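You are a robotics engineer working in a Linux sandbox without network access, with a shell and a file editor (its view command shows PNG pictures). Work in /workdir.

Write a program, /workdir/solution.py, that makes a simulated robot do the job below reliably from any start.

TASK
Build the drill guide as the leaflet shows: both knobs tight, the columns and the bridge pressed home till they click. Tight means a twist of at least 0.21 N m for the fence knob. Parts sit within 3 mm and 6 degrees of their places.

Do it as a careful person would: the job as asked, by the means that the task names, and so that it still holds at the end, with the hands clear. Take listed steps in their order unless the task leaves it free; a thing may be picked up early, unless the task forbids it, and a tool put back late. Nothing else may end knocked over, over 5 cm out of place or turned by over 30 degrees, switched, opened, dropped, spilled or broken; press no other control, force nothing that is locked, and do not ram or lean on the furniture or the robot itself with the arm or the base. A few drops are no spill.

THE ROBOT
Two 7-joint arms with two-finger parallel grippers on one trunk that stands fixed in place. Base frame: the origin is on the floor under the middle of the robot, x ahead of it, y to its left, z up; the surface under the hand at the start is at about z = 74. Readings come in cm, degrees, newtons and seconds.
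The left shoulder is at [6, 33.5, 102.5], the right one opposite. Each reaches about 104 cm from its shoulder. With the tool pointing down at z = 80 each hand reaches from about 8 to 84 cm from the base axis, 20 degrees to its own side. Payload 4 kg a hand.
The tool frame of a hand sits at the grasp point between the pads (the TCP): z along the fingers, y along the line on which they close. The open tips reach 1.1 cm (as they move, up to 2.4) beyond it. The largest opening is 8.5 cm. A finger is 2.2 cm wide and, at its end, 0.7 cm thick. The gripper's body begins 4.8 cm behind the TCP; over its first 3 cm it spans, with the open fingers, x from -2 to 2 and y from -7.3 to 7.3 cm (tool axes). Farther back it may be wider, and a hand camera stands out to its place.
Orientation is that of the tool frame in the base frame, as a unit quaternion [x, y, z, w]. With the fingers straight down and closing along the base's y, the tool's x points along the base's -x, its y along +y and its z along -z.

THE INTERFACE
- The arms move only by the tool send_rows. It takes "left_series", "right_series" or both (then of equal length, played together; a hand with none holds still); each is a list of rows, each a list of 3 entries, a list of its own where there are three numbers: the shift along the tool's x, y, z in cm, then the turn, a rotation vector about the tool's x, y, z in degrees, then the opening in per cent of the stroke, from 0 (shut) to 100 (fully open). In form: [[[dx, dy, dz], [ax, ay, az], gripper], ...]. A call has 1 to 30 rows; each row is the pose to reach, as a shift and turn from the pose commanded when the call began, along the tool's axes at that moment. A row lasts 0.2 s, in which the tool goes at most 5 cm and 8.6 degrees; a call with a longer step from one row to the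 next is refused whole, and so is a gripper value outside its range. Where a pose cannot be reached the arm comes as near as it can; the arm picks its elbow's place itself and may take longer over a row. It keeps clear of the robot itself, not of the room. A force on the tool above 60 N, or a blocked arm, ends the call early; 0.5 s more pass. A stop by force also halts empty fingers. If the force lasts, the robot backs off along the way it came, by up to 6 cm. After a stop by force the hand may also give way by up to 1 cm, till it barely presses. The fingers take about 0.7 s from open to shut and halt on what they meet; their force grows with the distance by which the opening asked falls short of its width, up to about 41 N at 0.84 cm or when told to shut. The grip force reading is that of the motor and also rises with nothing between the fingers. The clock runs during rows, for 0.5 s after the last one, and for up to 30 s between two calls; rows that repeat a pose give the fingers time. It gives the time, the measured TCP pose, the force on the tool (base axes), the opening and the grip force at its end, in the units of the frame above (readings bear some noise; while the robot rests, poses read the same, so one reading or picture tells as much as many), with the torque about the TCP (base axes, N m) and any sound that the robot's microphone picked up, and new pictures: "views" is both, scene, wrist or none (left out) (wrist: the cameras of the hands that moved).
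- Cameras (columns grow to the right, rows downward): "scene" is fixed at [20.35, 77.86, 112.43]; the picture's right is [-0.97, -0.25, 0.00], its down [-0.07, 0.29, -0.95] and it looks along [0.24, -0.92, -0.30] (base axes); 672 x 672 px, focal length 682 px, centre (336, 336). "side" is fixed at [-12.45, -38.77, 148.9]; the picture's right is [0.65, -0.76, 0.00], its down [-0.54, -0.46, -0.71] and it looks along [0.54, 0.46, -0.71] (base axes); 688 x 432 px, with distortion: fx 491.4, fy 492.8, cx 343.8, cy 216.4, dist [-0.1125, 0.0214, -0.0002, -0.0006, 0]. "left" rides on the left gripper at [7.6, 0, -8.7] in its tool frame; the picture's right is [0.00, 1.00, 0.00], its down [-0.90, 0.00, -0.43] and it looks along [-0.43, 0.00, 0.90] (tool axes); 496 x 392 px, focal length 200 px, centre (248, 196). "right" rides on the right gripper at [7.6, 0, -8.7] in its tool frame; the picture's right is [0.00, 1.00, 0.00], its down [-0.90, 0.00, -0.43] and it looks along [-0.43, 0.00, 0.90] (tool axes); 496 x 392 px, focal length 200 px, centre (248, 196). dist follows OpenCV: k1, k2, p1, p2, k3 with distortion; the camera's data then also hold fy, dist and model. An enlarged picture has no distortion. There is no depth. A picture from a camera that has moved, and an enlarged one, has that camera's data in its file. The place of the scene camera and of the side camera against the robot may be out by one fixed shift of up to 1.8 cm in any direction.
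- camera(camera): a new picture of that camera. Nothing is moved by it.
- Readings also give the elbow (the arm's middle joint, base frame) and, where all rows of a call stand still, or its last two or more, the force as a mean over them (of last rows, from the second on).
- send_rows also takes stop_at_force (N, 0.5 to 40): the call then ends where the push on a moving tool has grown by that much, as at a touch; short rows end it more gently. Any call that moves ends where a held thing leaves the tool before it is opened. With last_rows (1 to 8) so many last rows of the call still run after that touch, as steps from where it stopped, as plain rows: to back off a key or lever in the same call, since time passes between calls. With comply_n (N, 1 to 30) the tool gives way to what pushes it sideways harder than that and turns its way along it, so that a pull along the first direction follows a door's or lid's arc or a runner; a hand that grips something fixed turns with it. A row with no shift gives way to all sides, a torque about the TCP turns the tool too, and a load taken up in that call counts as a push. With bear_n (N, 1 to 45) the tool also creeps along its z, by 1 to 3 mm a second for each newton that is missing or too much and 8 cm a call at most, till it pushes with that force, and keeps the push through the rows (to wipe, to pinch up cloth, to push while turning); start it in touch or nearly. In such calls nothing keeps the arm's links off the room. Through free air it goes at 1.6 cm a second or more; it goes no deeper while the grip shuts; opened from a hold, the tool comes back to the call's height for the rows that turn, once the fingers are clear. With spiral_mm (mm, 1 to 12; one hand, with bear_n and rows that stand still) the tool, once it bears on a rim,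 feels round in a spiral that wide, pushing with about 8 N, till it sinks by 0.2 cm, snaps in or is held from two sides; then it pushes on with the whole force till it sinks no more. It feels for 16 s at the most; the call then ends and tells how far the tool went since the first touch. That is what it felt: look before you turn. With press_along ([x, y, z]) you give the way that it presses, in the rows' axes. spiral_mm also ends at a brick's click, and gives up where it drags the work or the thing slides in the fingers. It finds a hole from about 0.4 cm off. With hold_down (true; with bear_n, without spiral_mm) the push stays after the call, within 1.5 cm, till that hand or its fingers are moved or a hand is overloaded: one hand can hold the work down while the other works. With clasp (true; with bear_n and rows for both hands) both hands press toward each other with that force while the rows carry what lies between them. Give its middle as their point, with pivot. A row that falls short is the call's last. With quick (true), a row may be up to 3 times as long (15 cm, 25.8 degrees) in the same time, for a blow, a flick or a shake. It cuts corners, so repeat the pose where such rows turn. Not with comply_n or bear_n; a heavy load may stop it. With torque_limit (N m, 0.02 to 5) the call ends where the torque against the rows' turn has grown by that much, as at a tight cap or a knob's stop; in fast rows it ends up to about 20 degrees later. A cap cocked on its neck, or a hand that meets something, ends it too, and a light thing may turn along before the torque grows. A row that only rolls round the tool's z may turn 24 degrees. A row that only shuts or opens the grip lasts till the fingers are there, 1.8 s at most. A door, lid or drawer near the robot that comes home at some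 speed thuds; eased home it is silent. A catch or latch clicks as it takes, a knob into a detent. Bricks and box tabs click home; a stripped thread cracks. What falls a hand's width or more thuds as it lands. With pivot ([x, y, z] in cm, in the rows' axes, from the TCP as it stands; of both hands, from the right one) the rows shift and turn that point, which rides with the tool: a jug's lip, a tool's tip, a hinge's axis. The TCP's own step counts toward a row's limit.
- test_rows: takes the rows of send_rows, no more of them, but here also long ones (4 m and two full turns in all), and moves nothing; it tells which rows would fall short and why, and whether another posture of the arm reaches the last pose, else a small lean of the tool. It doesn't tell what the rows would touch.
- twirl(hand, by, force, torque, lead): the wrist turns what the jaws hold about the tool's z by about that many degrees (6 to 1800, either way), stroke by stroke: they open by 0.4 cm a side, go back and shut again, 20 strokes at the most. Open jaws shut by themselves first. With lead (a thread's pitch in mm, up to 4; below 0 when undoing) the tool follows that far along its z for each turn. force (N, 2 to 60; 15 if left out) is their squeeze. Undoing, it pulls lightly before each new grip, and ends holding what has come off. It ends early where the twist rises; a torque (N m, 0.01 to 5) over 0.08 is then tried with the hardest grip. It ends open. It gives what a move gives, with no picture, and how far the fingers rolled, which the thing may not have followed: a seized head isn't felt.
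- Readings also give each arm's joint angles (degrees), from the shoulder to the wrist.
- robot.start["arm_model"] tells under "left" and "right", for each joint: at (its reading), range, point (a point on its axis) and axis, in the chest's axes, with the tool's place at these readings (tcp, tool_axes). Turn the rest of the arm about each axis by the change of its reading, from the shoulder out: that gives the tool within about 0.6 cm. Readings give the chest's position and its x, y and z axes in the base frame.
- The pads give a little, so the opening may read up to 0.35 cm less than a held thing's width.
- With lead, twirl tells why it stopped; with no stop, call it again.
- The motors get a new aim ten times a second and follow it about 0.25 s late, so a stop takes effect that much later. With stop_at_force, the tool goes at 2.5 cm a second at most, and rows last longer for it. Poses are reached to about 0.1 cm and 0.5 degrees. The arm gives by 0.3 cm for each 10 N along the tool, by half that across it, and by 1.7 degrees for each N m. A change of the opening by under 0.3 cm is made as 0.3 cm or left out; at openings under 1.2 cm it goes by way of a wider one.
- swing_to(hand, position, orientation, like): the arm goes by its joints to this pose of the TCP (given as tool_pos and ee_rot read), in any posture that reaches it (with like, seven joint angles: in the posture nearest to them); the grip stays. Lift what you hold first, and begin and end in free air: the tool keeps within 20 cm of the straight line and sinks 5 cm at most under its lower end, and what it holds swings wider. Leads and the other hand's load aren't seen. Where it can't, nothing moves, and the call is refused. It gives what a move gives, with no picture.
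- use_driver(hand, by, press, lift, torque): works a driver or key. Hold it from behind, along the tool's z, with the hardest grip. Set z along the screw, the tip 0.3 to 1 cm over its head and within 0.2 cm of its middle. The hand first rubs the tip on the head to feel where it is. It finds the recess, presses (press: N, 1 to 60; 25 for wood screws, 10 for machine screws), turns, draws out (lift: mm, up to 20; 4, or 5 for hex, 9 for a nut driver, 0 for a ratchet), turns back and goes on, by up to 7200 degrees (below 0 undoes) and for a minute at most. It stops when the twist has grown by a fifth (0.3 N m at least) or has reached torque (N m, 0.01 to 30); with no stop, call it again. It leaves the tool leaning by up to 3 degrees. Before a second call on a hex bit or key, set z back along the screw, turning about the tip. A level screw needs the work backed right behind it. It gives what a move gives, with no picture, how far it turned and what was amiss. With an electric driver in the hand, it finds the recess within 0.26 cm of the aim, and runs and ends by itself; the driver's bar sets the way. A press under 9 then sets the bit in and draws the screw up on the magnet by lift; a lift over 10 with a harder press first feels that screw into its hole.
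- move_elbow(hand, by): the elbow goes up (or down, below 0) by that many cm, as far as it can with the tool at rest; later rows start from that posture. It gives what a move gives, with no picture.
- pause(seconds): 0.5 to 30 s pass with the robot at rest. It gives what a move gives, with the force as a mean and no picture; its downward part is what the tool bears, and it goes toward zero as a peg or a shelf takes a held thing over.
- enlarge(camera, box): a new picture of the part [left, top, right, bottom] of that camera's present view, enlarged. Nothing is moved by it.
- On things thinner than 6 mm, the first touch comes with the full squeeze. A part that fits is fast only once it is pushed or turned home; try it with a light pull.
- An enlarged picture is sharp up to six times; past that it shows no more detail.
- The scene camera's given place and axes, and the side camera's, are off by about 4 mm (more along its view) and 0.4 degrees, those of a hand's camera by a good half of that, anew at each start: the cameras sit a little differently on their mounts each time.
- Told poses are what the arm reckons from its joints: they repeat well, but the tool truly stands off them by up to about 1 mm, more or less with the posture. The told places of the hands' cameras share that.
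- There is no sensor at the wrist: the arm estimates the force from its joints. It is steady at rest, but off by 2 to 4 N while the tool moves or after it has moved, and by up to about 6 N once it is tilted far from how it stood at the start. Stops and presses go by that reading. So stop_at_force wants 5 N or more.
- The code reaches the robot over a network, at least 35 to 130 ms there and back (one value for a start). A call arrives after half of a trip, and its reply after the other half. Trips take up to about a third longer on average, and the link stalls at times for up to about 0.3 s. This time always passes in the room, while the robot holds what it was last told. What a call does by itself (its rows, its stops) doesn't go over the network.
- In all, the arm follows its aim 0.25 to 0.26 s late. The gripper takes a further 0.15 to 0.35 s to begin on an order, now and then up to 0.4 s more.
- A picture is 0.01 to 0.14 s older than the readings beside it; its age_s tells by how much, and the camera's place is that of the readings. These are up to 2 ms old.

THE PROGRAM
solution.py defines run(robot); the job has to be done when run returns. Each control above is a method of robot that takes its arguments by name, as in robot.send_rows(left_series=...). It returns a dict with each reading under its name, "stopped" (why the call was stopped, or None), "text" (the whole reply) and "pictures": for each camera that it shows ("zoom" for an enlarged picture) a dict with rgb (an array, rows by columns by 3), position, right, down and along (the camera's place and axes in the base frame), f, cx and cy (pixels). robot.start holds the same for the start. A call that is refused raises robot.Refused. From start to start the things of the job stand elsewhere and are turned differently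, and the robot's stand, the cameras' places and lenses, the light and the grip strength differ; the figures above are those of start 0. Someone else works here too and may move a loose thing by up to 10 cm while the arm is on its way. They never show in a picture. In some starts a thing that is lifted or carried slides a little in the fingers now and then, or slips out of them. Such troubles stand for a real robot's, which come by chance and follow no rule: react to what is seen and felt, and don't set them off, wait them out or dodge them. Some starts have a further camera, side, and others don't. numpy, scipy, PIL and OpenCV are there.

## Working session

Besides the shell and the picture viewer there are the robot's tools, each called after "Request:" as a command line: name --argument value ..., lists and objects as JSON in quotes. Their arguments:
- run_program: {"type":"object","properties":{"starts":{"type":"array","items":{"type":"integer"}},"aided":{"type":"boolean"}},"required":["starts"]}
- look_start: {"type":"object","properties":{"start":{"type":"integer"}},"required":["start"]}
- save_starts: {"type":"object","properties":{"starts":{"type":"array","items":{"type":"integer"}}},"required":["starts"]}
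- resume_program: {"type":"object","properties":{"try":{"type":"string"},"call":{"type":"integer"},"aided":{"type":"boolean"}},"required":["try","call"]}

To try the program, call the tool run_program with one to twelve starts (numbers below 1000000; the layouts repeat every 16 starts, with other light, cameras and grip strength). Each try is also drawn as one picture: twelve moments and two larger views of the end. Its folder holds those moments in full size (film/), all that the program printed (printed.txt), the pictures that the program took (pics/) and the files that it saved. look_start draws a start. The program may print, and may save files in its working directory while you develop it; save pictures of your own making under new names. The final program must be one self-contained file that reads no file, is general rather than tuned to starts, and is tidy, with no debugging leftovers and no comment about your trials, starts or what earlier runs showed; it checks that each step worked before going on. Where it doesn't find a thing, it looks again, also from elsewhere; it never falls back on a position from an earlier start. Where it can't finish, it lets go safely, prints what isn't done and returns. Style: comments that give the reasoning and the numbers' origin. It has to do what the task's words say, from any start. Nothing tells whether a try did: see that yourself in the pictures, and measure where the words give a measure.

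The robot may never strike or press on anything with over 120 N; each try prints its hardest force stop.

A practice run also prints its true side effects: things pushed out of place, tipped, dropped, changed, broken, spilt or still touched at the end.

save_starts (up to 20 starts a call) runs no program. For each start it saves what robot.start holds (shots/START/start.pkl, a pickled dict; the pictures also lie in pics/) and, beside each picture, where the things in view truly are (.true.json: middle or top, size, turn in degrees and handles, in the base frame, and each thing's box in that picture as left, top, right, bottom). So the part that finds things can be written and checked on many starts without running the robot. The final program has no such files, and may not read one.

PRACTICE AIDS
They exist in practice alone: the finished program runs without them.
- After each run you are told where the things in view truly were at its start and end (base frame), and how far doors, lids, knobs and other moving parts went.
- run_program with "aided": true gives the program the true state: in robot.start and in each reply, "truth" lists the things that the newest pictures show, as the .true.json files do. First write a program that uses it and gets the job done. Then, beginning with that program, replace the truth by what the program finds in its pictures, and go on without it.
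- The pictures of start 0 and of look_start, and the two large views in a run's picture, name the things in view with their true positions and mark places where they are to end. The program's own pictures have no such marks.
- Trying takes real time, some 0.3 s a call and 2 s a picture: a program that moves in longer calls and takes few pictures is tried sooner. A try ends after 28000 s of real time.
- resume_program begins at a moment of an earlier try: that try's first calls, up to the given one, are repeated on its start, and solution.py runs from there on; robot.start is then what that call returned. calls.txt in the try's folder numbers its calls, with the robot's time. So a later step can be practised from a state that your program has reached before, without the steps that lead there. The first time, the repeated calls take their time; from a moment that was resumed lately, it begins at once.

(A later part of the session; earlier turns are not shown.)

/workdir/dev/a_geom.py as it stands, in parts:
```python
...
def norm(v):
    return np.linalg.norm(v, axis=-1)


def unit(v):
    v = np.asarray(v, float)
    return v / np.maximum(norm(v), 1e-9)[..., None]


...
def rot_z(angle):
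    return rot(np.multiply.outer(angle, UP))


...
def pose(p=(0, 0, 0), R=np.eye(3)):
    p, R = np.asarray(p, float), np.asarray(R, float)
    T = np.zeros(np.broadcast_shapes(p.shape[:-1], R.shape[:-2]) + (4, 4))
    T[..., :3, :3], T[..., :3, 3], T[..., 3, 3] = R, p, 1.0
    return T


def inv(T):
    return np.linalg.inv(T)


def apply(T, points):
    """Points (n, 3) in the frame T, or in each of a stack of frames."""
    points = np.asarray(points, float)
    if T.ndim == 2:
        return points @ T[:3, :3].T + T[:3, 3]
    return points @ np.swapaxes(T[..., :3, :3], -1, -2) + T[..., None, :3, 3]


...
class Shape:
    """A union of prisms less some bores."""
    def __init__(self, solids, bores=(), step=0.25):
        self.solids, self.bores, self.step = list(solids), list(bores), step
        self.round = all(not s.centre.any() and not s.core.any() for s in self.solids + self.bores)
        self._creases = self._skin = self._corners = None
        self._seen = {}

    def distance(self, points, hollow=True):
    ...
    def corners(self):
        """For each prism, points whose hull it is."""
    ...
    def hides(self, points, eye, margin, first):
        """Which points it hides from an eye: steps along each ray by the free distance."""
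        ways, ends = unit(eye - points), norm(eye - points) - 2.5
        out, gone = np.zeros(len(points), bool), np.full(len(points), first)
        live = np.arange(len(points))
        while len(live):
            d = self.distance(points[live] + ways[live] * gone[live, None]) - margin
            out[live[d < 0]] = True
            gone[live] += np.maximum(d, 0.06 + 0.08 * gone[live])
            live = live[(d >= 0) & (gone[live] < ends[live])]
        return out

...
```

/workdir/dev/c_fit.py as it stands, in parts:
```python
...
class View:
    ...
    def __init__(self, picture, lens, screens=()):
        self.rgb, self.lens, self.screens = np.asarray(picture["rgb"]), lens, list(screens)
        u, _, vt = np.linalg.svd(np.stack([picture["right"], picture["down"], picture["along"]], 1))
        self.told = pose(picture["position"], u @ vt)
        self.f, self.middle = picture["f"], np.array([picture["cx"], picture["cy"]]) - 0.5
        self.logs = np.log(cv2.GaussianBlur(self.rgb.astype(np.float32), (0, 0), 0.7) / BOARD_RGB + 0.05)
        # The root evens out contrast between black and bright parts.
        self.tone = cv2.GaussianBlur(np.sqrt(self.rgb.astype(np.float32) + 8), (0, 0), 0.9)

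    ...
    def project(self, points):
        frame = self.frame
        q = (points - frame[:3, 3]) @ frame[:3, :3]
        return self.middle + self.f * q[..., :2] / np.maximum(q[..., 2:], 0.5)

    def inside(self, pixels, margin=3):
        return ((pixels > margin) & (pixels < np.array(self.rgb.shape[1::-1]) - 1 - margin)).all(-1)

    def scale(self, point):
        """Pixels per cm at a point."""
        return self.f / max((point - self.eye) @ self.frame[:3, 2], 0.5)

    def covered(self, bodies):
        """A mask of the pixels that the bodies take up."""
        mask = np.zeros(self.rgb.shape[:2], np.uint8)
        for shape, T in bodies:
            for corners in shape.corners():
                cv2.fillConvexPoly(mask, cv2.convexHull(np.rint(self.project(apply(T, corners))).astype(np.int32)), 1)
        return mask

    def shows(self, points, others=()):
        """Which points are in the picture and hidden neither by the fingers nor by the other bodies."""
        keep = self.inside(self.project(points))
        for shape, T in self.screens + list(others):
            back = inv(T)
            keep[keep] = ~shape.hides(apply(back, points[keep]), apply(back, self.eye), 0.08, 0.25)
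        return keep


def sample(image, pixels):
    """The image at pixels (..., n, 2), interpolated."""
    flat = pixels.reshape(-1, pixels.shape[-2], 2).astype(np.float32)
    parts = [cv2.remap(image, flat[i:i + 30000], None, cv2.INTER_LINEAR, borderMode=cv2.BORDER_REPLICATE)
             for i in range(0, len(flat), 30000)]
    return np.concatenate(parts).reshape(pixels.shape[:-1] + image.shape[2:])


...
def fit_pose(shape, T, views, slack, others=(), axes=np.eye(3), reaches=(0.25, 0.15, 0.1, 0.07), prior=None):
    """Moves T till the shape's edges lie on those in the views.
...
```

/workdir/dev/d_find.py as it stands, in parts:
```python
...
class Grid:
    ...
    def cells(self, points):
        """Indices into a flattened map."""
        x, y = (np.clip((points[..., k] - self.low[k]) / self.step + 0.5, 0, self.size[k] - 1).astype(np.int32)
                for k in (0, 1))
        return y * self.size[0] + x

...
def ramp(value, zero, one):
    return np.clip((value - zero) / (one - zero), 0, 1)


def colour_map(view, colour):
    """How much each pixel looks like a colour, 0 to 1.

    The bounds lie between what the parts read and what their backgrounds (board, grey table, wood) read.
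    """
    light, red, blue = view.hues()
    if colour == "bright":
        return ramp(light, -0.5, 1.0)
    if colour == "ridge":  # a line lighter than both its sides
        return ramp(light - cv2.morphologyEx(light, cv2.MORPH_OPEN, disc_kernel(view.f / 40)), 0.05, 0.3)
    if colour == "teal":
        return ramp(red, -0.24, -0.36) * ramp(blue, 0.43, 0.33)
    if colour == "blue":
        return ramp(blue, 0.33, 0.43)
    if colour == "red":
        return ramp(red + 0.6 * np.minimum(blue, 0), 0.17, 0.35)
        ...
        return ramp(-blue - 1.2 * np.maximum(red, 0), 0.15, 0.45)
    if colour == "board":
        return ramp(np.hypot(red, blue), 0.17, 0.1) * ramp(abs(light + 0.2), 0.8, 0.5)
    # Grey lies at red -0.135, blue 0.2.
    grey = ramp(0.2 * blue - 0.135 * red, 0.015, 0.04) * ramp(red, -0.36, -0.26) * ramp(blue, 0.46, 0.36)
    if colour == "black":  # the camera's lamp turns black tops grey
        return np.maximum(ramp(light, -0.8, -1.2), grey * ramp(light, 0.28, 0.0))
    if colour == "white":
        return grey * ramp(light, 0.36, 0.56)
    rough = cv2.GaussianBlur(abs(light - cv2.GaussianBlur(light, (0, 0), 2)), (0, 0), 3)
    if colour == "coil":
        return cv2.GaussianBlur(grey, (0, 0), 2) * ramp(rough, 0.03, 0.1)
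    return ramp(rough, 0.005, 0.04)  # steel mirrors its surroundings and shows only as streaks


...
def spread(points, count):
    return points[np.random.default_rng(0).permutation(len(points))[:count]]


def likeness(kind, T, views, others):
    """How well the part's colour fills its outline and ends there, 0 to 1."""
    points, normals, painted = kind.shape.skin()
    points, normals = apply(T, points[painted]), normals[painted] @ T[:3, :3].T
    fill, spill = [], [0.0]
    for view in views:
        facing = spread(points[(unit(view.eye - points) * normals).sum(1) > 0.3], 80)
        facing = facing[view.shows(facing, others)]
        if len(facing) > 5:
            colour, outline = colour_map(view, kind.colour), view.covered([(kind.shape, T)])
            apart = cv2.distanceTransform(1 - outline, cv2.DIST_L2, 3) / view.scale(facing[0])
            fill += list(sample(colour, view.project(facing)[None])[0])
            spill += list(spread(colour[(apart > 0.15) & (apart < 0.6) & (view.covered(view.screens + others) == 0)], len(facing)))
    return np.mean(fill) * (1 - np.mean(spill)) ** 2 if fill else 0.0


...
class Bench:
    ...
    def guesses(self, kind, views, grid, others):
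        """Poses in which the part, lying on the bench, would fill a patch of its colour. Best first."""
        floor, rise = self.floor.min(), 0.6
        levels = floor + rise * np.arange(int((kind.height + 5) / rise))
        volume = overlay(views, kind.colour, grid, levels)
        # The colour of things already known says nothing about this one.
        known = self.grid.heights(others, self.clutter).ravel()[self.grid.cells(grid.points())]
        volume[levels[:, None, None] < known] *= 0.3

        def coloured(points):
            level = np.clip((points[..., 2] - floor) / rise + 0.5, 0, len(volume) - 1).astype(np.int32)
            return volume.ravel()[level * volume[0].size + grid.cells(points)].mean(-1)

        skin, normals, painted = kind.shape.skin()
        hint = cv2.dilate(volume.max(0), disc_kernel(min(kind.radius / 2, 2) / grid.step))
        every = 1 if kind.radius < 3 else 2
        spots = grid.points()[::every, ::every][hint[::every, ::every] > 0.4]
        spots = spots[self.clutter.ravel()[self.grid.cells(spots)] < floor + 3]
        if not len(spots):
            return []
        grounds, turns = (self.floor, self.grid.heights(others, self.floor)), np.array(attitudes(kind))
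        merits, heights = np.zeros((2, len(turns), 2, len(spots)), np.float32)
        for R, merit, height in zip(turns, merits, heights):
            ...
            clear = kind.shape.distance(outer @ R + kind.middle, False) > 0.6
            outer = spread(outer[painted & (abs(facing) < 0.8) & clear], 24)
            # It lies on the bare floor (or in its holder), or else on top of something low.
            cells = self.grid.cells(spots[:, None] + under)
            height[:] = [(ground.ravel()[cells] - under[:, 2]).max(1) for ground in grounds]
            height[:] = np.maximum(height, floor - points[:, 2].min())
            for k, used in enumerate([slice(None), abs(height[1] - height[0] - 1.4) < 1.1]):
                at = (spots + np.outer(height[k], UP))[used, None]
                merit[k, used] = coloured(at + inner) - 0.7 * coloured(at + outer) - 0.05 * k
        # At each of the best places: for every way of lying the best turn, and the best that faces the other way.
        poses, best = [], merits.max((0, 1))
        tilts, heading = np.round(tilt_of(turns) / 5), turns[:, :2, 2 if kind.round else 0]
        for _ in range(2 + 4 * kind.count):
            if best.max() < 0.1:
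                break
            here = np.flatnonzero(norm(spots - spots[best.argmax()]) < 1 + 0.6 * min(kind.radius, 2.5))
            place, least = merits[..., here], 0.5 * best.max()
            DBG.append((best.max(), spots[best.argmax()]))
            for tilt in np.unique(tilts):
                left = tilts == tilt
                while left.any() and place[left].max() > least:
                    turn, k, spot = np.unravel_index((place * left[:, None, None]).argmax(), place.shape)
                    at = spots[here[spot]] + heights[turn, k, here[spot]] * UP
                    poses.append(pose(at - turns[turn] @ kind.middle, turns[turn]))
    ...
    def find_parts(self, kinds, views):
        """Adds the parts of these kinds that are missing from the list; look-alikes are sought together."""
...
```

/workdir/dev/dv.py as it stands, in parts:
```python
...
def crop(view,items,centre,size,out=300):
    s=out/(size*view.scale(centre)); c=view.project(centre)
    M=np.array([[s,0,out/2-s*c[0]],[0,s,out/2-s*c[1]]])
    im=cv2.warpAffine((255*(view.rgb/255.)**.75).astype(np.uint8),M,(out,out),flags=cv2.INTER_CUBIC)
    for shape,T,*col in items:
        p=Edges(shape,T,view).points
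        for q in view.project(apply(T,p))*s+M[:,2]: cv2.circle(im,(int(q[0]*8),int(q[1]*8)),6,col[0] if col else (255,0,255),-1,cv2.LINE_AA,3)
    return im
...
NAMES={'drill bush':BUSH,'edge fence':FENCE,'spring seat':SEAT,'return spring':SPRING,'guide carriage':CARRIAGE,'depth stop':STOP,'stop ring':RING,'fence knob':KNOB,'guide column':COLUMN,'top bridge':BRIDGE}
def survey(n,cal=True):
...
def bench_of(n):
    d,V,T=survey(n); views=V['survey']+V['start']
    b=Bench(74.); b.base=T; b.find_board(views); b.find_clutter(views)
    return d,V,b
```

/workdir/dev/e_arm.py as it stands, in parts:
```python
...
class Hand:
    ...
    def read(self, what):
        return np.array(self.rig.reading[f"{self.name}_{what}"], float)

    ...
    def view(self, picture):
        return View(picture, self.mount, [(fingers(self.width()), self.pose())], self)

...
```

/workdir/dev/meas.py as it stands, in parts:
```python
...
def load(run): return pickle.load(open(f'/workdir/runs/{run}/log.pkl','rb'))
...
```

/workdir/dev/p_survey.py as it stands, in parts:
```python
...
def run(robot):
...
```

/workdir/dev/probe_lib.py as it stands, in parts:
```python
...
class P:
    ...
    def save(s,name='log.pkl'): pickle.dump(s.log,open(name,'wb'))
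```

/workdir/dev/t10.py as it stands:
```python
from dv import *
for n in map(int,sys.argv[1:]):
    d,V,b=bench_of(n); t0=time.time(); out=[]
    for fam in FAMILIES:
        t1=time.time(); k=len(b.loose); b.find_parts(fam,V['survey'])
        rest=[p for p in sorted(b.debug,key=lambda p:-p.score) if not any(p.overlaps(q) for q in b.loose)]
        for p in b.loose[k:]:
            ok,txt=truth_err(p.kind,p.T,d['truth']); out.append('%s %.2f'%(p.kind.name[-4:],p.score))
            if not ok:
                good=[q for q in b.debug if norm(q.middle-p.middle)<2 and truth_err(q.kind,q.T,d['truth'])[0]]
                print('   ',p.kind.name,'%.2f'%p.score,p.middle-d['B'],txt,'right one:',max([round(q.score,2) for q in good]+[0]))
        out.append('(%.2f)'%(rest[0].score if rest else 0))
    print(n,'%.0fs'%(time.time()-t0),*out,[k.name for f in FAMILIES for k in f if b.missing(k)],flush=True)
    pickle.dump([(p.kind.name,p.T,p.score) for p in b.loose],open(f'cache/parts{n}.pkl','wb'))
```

View /workdir/m1.png

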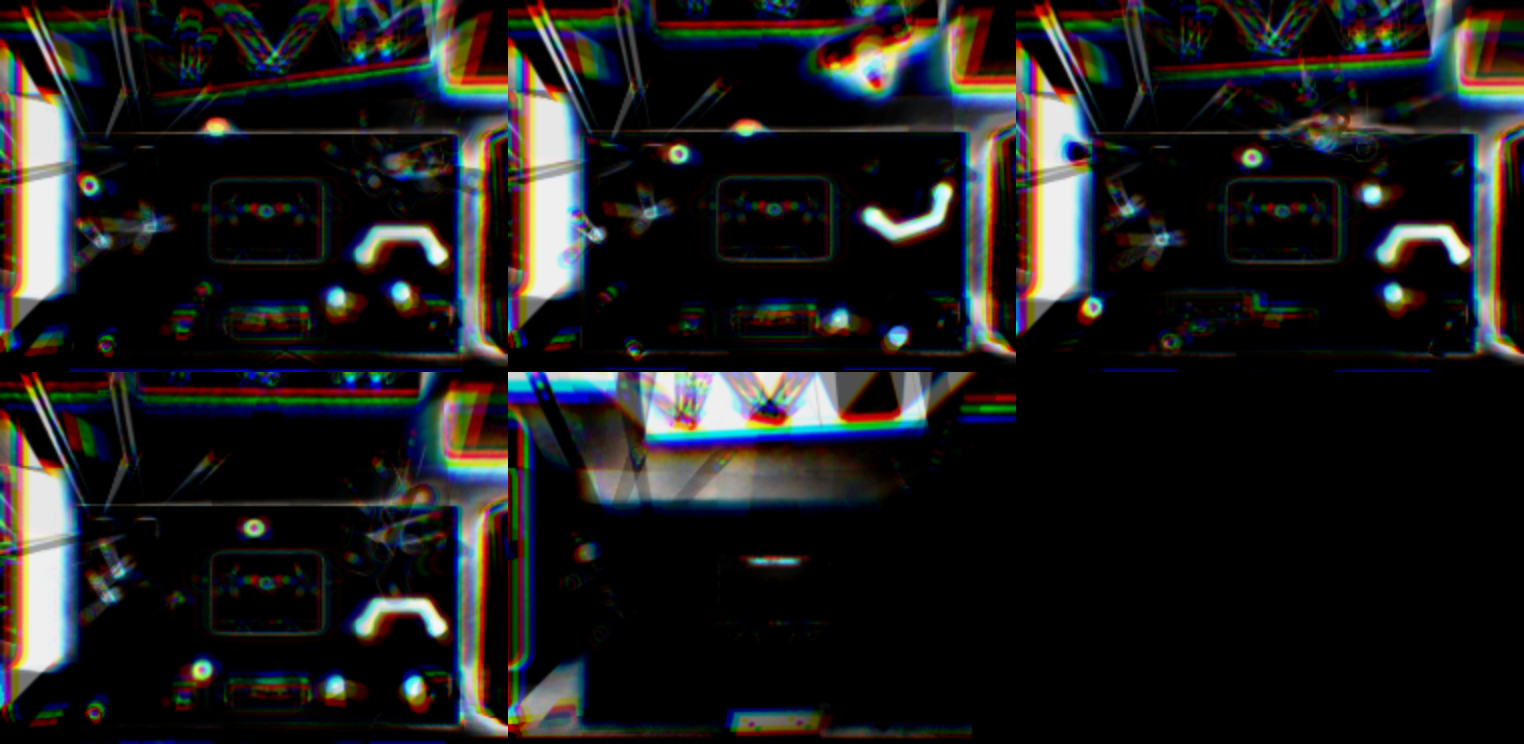

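```bash
cd /workdir/dev; python - <<'EOF'
s=open('d_find.py').read()
s=s.replace('''        volume[levels[:, None, None] < known] *= 0.3

        def coloured(points):
            level = np.clip((points[..., 2] - floor) / rise + 0.5, 0, len(volume) - 1).astype(np.int32)
            return volume.ravel()[level * volume[0].size + grid.cells(points)].mean(-1)
''','''        fresh = volume * np.where(levels[:, None, None] < known, 0.4, 1)

        def coloured(volume, points):
            level = np.clip((points[..., 2] - floor) / rise + 0.5, 0, len(volume) - 1).astype(np.int32)
            return volume.ravel()[level * volume[0].size + grid.cells(points)].mean(-1)
''').replace("coloured(at + inner) - 0.7 * coloured(at + outer) - 0.05 * k","coloured(fresh, at + inner) - coloured(volume, at + outer) - 0.1 * k").replace("hint = cv2.dilate(volume.max(0)","hint = cv2.dilate(fresh.max(0)")
s=s.replace("grey * ramp(light, 0.36, 0.56)","grey * ramp(light, 0.1, 0.45)")
s=s.replace('''def colour_map(view, colour):''','''def colour_map(view, colour):
    key = colour, tuple(view.lens.gains)
    if key not in view.colours:
        view.colours[key] = classify(view, colour).astype(np.float32)
    return view.colours[key]


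def classify(view, colour):''')
s=s.replace('''            colour, outline = colour_map(view, kind.colour), view.covered([(kind.shape, T)])
            apart = cv2.distanceTransform(1 - outline, cv2.DIST_L2, 3) / view.scale(facing[0])
            fill += list(sample(colour, view.project(facing)[None])[0])
            spill += list(spread(colour[(apart > 0.15) & (apart < 0.6) & (view.covered(view.screens + others) == 0)], len(facing)))
''','''            colour, outline = colour_map(view, kind.colour), view.covered([(kind.shape, T)])
            apart = cv2.distanceTransform(1 - outline, cv2.DIST_L2, 3) / view.scale(facing[0])
            beside = (apart > 0.15) & (apart < 0.6) & (view.covered(view.in_front(points, others)) == 0)
            fill += list(sample(colour, view.project(facing)[None])[0])
            spill += list(spread(colour[beside], len(facing)))
''')
open('d_find.py','w').write(s)
s=open('c_fit.py').read()
s=s.replace('''        self.logs =''','''        self.colours = {}
        self.logs =''')
a=s.index("    def shows(self"); b=s.index("def sample(")
s=s[:a]+'''    def in_front(self, points, others):
        """Those of the fingers and the other bodies that lie roughly in line with the points."""
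        ways = unit(points - self.eye)
        way = unit(ways.mean(0))
        cone, bodies = np.arccos(min((ways @ way).min(), 1)), []
        for shape, T in self.screens + list(others):
            for piece in shape.pieces():
                ahead = apply(T, piece.centre) - self.eye
                if np.arccos(min(unit(ahead) @ way, 1)) < cone + np.arcsin(min((piece.reach + 0.6) / norm(ahead), 1)):
                    bodies.append((piece, T))
        return bodies

    def shows(self, points, others=()):
        """Which points are in the picture and hidden neither by the fingers nor by the other bodies."""
        keep = self.inside(self.project(points))
        for shape, T in self.in_front(points[keep], others) if keep.any() else ():
            back = inv(T)
            keep[keep] = ~shape.hides(apply(back, points[keep]), apply(back, self.eye), 0.08, 0.25)
        return keep


'''+s[b:]
open('c_fit.py','w').write(s)
s=open('a_geom.py').read()
s=s.replace('''        self._creases = self._skin = self._corners = None
        self._seen = {}
''','''        self._creases = self._skin = self._corners = self._pieces = None
        self._seen = {}
        points = np.vstack(self.corners())
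        self.centre = (points.min(0) + points.max(0)) / 2
        self.reach = norm(points - self.centre).max()

    def pieces(self):
        """A spread-out shape as its single prisms, so that those far from a place can be left out."""
        if self._pieces is None:
            self._pieces = [Shape([s]) for s in self.solids] if not self.bores and len(self.solids) > 1 else [self]
        return self._pieces
''')
s=s.replace('''        ways, ends = unit(eye - points), norm(eye - points) - 2.5
''','''        ways = unit(eye - points)
        ends = np.minimum(norm(eye - points) - 2.5, norm(points - self.centre) + self.reach)
''')
open('a_geom.py','w').write(s)
EOF
cat > t13.py <<'EOF'
from dv import *
import cProfile,pstats
d,V,b=bench_of(16)
def f():
    for fam in FAMILIES: t=time.time(); b.find_parts(fam,V['survey']); print(fam[0].name,len(b.debug),'%.1f'%(time.time()-t))
cProfile.run('f()','/tmp/prof'); pstats.Stats('/tmp/prof').sort_stats('cumtime').print_stats(32)
EOF
python t13.py | cut -c1-150
```

```text
column 2 0.1
carriage 55 12.1
bridge 19 4.2
fence 54 7.2
spring 26 1.7
stop ring 40 2.0
depth stop 126 5.7
knob 172 12.2
Thu Dec 24 19:06:42 2026    /tmp/prof

         20244676 function calls (20147898 primitive calls) in 45.080 seconds

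   Ordered by: cumulative time
   List reduced from 291 to 32 due to restriction <32>

   ncalls  tottime  percall  cumtime  percall filename:lineno(function)
        1    0.000    0.000   45.088   45.088 {built-in method builtins.exec}
        1    0.000    0.000   45.088   45.088 <string>:1(<module>)
        1    0.000    0.000   45.088   45.088 /workdir/dev/t13.py:4(f)
        8    0.001    0.000   45.088    5.636 /workdir/dev/d_find.py:306(find_parts)
       10    0.001    0.000   45.069    4.507 /workdir/dev/d_find.py:257(search)
 92442/90    0.030    0.000   35.655    0.396 {built-in method builtins.sorted}
      504    0.003    0.000   35.654    0.071 /workdir/dev/d_find.py:261(<genexpr>)
      494    0.012    0.000   35.652    0.072 /workdir/dev/d_find.py:155(refit)
     1455    0.014    0.000   18.391    0.013 /workdir/dev/c_fit.py:164(edges_in)
    18915    0.021    0.000   18.375    0.001 /workdir/dev/c_fit.py:165(<genexpr>)
    17460    0.099    0.000   18.355    0.001 /workdir/dev/c_fit.py:95(__init__)
      494    0.240    0.000   16.286    0.033 /workdir/dev/c_fit.py:187(fit_pose)
      494    0.031    0.000   12.795    0.026 /workdir/dev/c_fit.py:171(settle)
    17710    2.063    0.000   12.339    0.001 /workdir/dev/a_geom.py:226(hides)
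    23364    0.149    0.000   11.060    0.000 /workdir/dev/c_fit.py:75(shows)
   133317    3.012    0.000   10.642    0.000 /workdir/dev/a_geom.py:167(distance)
        9    4.216    0.468    9.413    1.046 /workdir/dev/d_find.py:202(guesses)
    17460    0.411    0.000    9.230    0.001 /workdir/dev/a_geom.py:239(edges)
      492    0.597    0.001    6.558    0.013 /workdir/dev/d_find.py:138(likeness)
   545844    6.136    0.000    6.136    0.000 /workdir/dev/a_geom.py:104(across)
16176/11750    0.080    0.000    5.791    0.000 {built-in method builtins.sum}
     4426    0.762    0.000    4.928    0.001 /workdir/dev/c_fit.py:143(votes)
    11051    1.005    0.000    4.597    0.000 /workdir/dev/c_fit.py:63(in_front)
    13184    1.094    0.000    3.675    0.000 /workdir/dev/c_fit.py:101(scan)
   587634    0.340    0.000    3.211    0.000 /workdir/dev/a_geom.py:15(norm)
   789949    2.941    0.000    2.941    0.000 {method 'reduce' of 'numpy.ufunc' objects}
    26274    0.315    0.000    2.413    0.000 /workdir/dev/c_fit.py:133(misses)
   298225    0.691    0.000    2.266    0.000 /workdir/dev/a_geom.py:19(unit)
     8758    0.121    0.000    2.150    0.000 /workdir/dev/c_fit.py:119(match)
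     3276    0.918    0.000    1.947    0.001 /workdir/dev/d_find.py:211(coloured)
     2010    1.878    0.001    1.878    0.001 {distanceTransform}
```

```bash
cd /workdir/dev; python - <<'EOF'
s=open('d_find.py').read()
s=s.replace('''            if best.max() < 0.1:
                break
''','''            if best.max() < max(0.1, 0.35 * merits.max()):
                break
''').replace("range(2 + 4 * kind.count)","range(1 + 3 * kind.count)")
open('d_find.py','w').write(s)
EOF
export OMP_NUM_THREADS=1; (python t10.py 16 17 18 19 20 21 22 23 > /tmp/a.txt 2>&1 &  python t10.py 24 25 26 27 28 30 31 > /tmp/b.txt 2>&1; wait); cat /tmp/a.txt /tmp/b.txt
```

```text
16 33s lumn 0.45 lumn 0.45 (0.00) iage 0.45 (0.09) idge 0.50 (0.11) ence 0.55 (0.32) ring 0.52 ring 0.50 (0.20) ring 0.57 (0.20) bush 0.56 stop 0.54 (0.18) knob 0.73 seat 0.55 seat 0.46 knob 0.45 (0.18) []
    carriage 0.43 [ 12.8  -22.54   6.92] -- [ 1.75 -0.12  0.01] tilt   1/  0 yaw  176/  -4 right one: 0.4
17 34s lumn 0.51 lumn 0.50 (0.00) iage 0.43 (0.11) idge 0.61 (0.14) ence 0.50 (0.30) ring 0.55 ring 0.52 (0.25) ring 0.65 (0.00) stop 0.50 bush 0.50 (0.18) knob 0.60 seat 0.56 knob 0.52 seat 0.50 (0.13) []
18 30s lumn 0.47 lumn 0.46 (0.00) iage 0.49 (0.10) idge 0.56 (0.08) ence 0.51 (0.17) ring 0.49 ring 0.44 (0.17) ring 0.64 (0.00) stop 0.63 bush 0.59 (0.20) knob 0.55 knob 0.55 seat 0.53 seat 0.45 (0.32) []
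    carriage 0.38 [ 26.07 -13.46   1.98] -- [-0.38  0.19  1.49] tilt  74/ 75 yaw  -24/-168 right one: 0
    knob 0.17 [  0.12 -24.33   2.79] -- [17.57 -5.97  1.57] tilt  15/  0 right one: 0
19 29s lumn 0.45 lumn 0.44 (0.00) iage 0.38 (0.11) idge 0.61 (0.15) ence 0.51 (0.17) ring 0.44 ring 0.40 (0.17) ring 0.63 (0.00) stop 0.52 bush 0.39 (0.18) knob 0.55 seat 0.47 seat 0.43 knob 0.17 (0.30) []
    fence 0.33 [-20.92  30.22   0.56] -- [-2.08 29.44 -0.1 ] tilt  78/ 18 yaw  176/-179 right one: 0
20 31s lumn 0.46 lumn 0.46 (0.00) iage 0.43 (0.10) idge 0.53 (0.05) ence 0.33 (0.18) ring 0.52 ring 0.44 (0.10) ring 0.53 (0.00) bush 0.56 stop 0.44 (0.17) knob 0.59 knob 0.55 seat 0.53 seat 0.47 (0.22) []
    bush 0.48 [ 7.16 31.78 -0.06] -- [ 0.27  0.47 -0.24] tilt  49/ 90 right one: 0.44
21 32s lumn 0.48 lumn 0.46 (0.00) iage 0.51 (0.12) idge 0.60 (0.00) ence 0.52 (0.20) ring 0.47 ring 0.42 (0.20) ring 0.64 (0.00) stop 0.50 bush 0.48 (0.24) seat 0.62 knob 0.54 knob 0.53 seat 0.53 (0.15) []
22 27s lumn 0.39 lumn 0.34 (0.00) iage 0.43 (0.10) idge 0.40 (0.09) ence 0.43 (0.16) ring 0.41 ring 0.38 (0.15) ring 0.41 (0.00) stop 0.45 bush 0.40 (0.21) seat 0.52 knob 0.52 knob 0.50 seat 0.48 (0.24) []
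    fence 0.51 [-12.26  10.59   1.8 ] -- [-0.11  0.07 -0.02] tilt  11/  5 yaw    1/-179 right one: 0.51
23 30s lumn 0.37 lumn 0.36 (0.00) iage 0.54 (0.09) idge 0.58 (0.06) ence 0.51 (0.11) ring 0.42 ring 0.39 (0.17) ring 0.59 (0.00) stop 0.56 bush 0.39 (0.25) knob 0.56 knob 0.55 seat 0.50 seat 0.47 (0.17) []
24 34s lumn 0.47 lumn 0.46 (0.00) iage 0.45 (0.11) idge 0.56 (0.12) ence 0.54 (0.17) ring 0.53 ring 0.50 (0.18) ring 0.57 (0.00) bush 0.48 stop 0.43 (0.15) seat 0.55 knob 0.52 knob 0.52 seat 0.42 (0.19) []
    fence 0.50 [-14.95  -0.02   1.78] -- [ 0.01 -0.1  -0.05] tilt   0/  0 yaw -180/   0 right one: 0.4
25 31s lumn 0.45 lumn 0.42 (0.00) iage 0.39 (0.11) idge 0.45 (0.13) ence 0.50 (0.27) ring 0.44 ring 0.44 (0.20) ring 0.60 (0.00) bush 0.47 stop 0.46 (0.29) seat 0.58 knob 0.40 knob 0.30 seat 0.29 (0.15) []
    fence 0.49 [-14.85   0.02   1.85] -- [ 0.09 -0.06  0.01] tilt   1/  0 yaw -180/   0 right one: 0.39
26 32s lumn 0.41 lumn 0.37 (0.00) iage 0.53 (0.10) idge 0.51 (0.14) ence 0.49 (0.15) ring 0.34 ring 0.31 (0.14) ring 0.53 (0.00) stop 0.53 bush 0.43 (0.24) knob 0.54 seat 0.49 seat 0.44 knob 0.43 (0.23) []
27 30s lumn 0.46 lumn 0.44 (0.00) iage 0.48 (0.09) idge 0.50 (0.10) ence 0.50 (0.18) ring 0.47 ring 0.46 (0.22) ring 0.60 (0.00) bush 0.57 stop 0.41 (0.19) knob 0.55 seat 0.54 seat 0.54 knob 0.47 (0.21) []
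    knob 0.41 [-17.52 -17.18   1.42] -- [-0.07 -0.17  0.2 ] tilt  25/  0 right one: 0.37
28 26s lumn 0.45 lumn 0.44 (0.00) iage 0.33 (0.11) idge 0.40 (0.14) ence 0.59 (0.26) ring 0.45 ring 0.42 (0.16) ring 0.61 (0.00) stop 0.44 bush 0.39 (0.00) seat 0.57 knob 0.54 seat 0.53 knob 0.41 (0.17) []
30 30s lumn 0.49 lumn 0.49 (0.00) iage 0.49 (0.11) idge 0.56 (0.08) ence 0.51 (0.22) ring 0.48 ring 0.47 (0.23) ring 0.66 (0.00) bush 0.53 stop 0.40 (0.12) knob 0.58 seat 0.56 knob 0.52 seat 0.50 (0.21) []
    carriage 0.34 [23.66 -6.26  2.09] -- [-0.48  0.32  1.6 ] tilt  74/ 75 yaw  -37/ 175 right one: 0
31 29s lumn 0.48 lumn 0.46 (0.00) iage 0.34 (0.11) idge 0.57 (0.08) ence 0.53 (0.18) ring 0.52 ring 0.44 (0.31) ring 0.57 (0.30) stop 0.58 bush 0.51 (0.16) knob 0.59 seat 0.57 knob 0.54 seat 0.51 (0.17) []
```

```bash
cd /workdir/dev; cat > t14.py <<'EOF'
from dv import *
KN={k.name:k for k in NAMES.values()}
ims=[]
for n,name,size in [(19,'carriage',20),(31,'carriage',20),(17,'carriage',20),(25,'fence',16),(20,'fence',16)]:
    d,V,T=survey(n); B=d['B']; kind=KN[name]
    T=[T for k,T,s in pickle.load(open(f'cache/parts{n}.pkl','rb')) if k==name][0]
    c=apply(T,kind.middle)
    if n==20: c=B+[-18.3,.7,.6]
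    vs=sorted([v for v in V['survey'] if v.inside(v.project(c),5)],key=lambda v:norm(v.project(c)-[248,196]))
    ims+=[crop(v,[(kind.shape,T)],c,size,400) for v in (vs*4)[:4]]
save('../m1.png',ims,4)
EOF
python t14.py
```

```text
(no output)
```

View /workdir/m1.png

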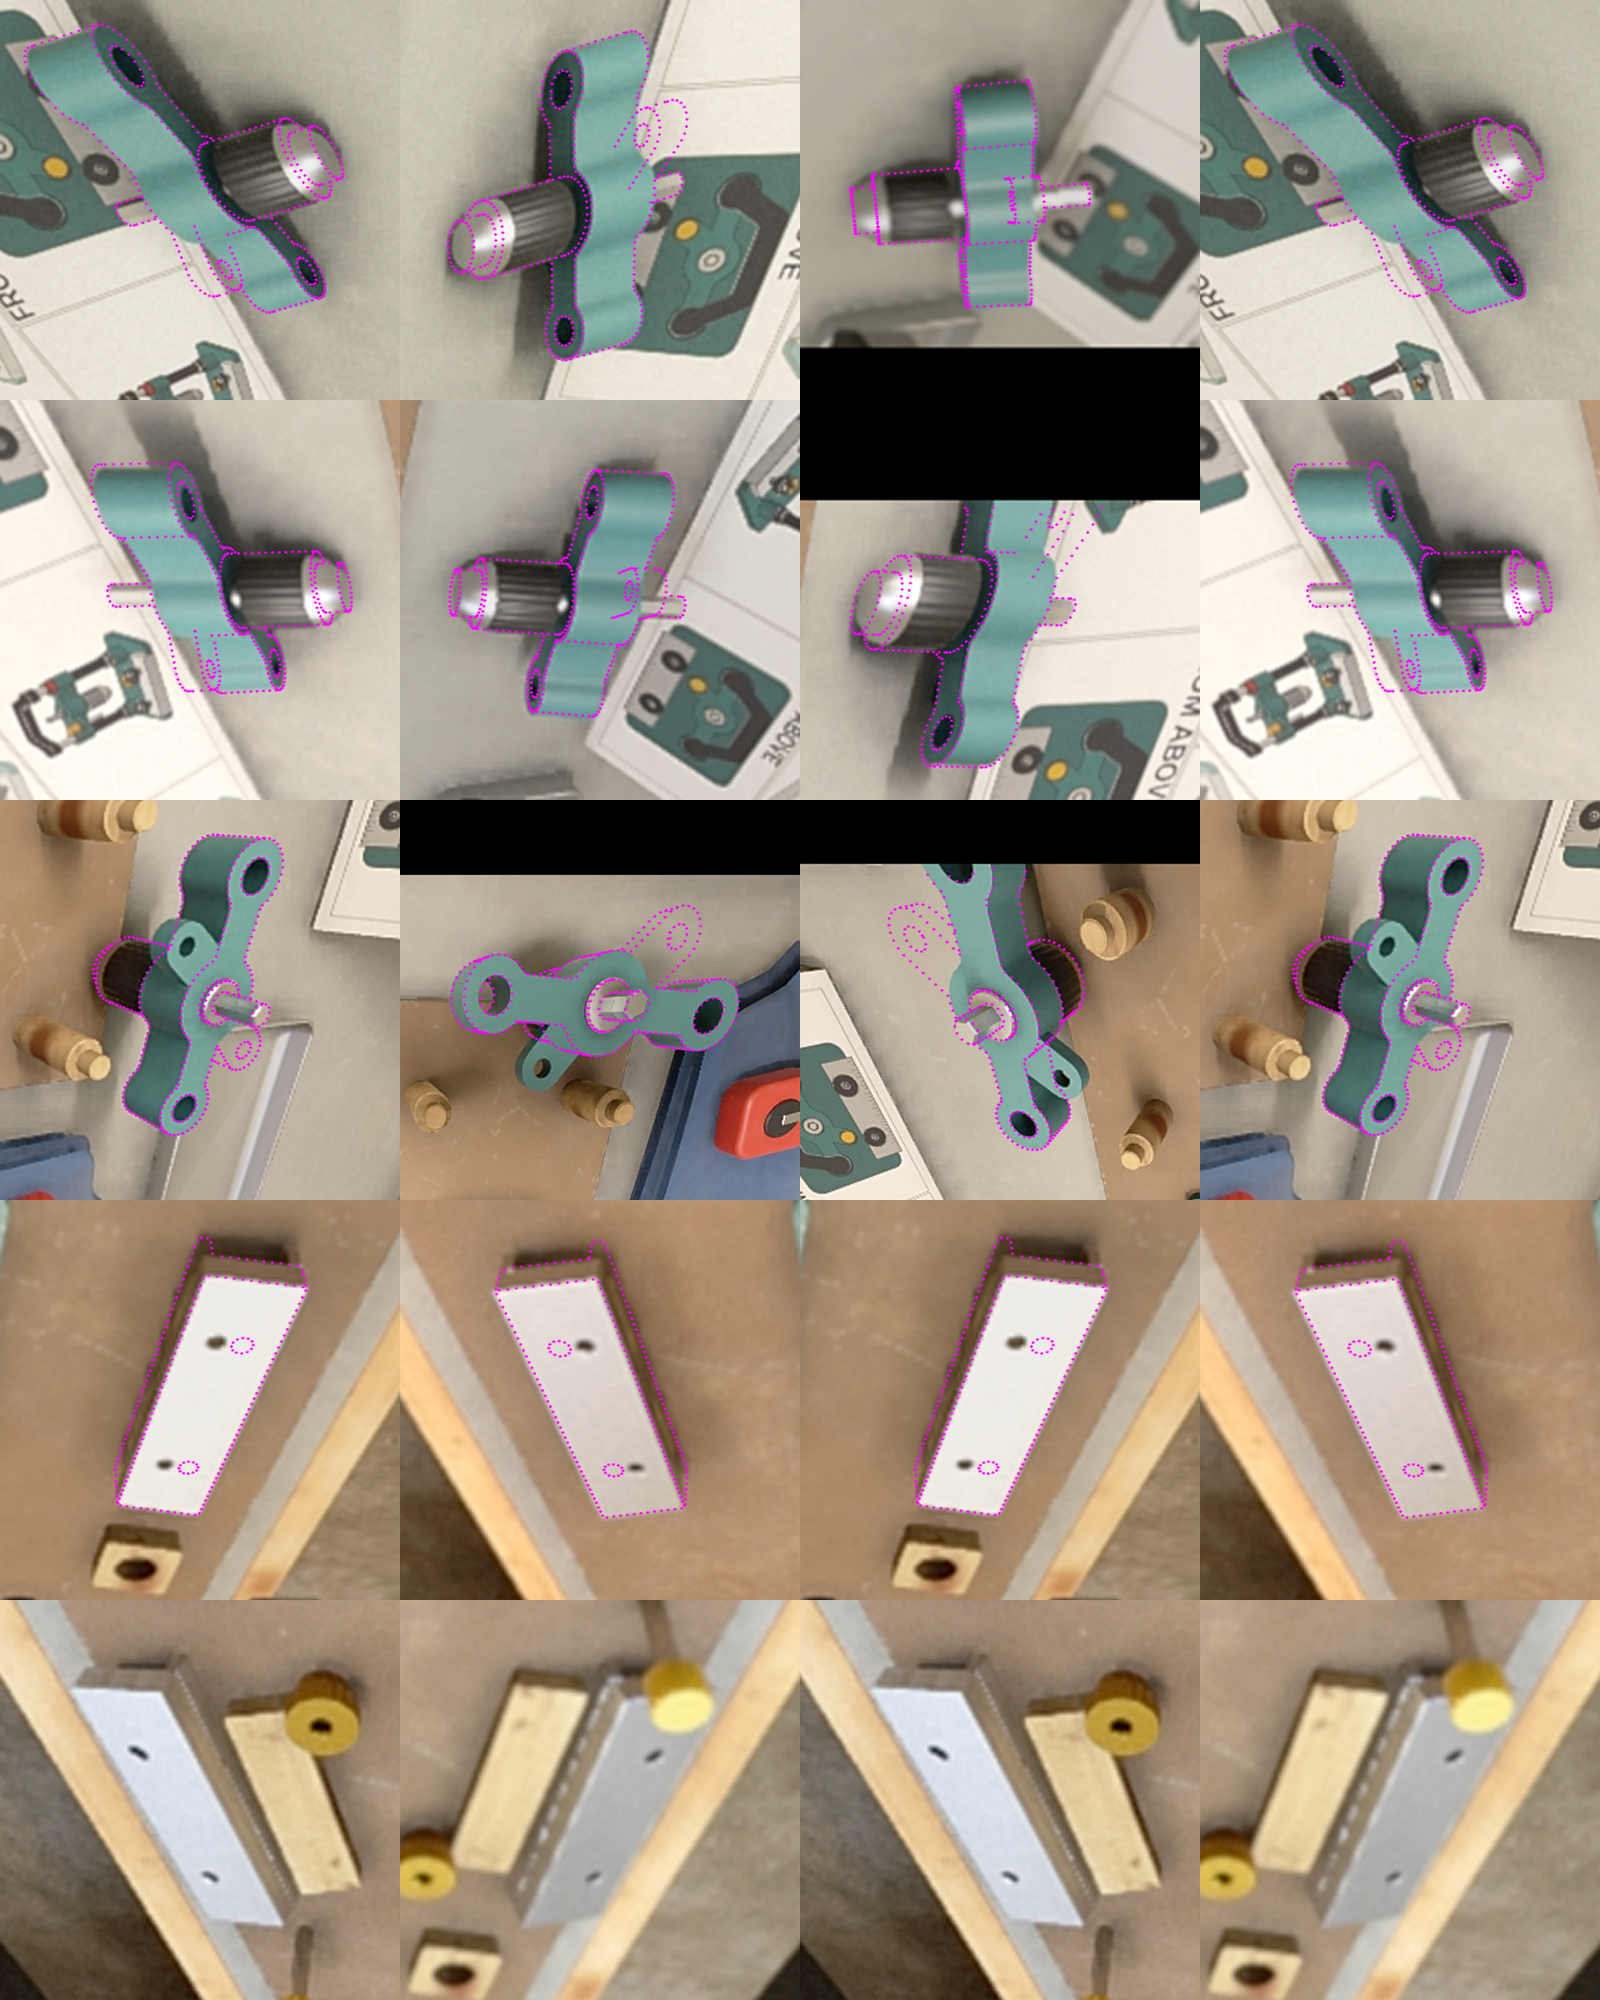

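```bash
cd /workdir/dev; cat > t14.py <<'EOF'
from dv import *
KN={k.name:k for k in NAMES.values()}
ims=[]
for n,name,size,tw in [(17,'carriage',16,180),(16,'carriage',16,0),(26,'carriage',16,0)]:
    d,V,T=survey(n); B=d['B']; kind=KN[name]
    T=[T for k,T,s in pickle.load(open(f'cache/parts{n}.pkl','rb')) if k==name][0]@pose(R=rot_z(tw))
    T,s=fit_pose(kind.shape,T,V['survey'],(.2,.2,.3,1,1,2)); print(T[:3,3]-B,s)
    c=apply(T,kind.middle)
    vs=sorted([v for v in V['survey'] if v.inside(v.project(c),5)],key=lambda v:norm(v.project(c)-[248,196]))
    ims+=[crop(v,[(kind.shape,T)],c,size,560) for v in (vs*4)[:3]]
save('../m1.png',ims,3)
EOF
python t14.py
```

```text
[ 12.65 -22.26   0.  ] 0.5581806459591055
[  9.61 -18.04  -0.28] 0.4753542681199915
[  7.66 -20.01   0.28] 0.5363215508329305
```

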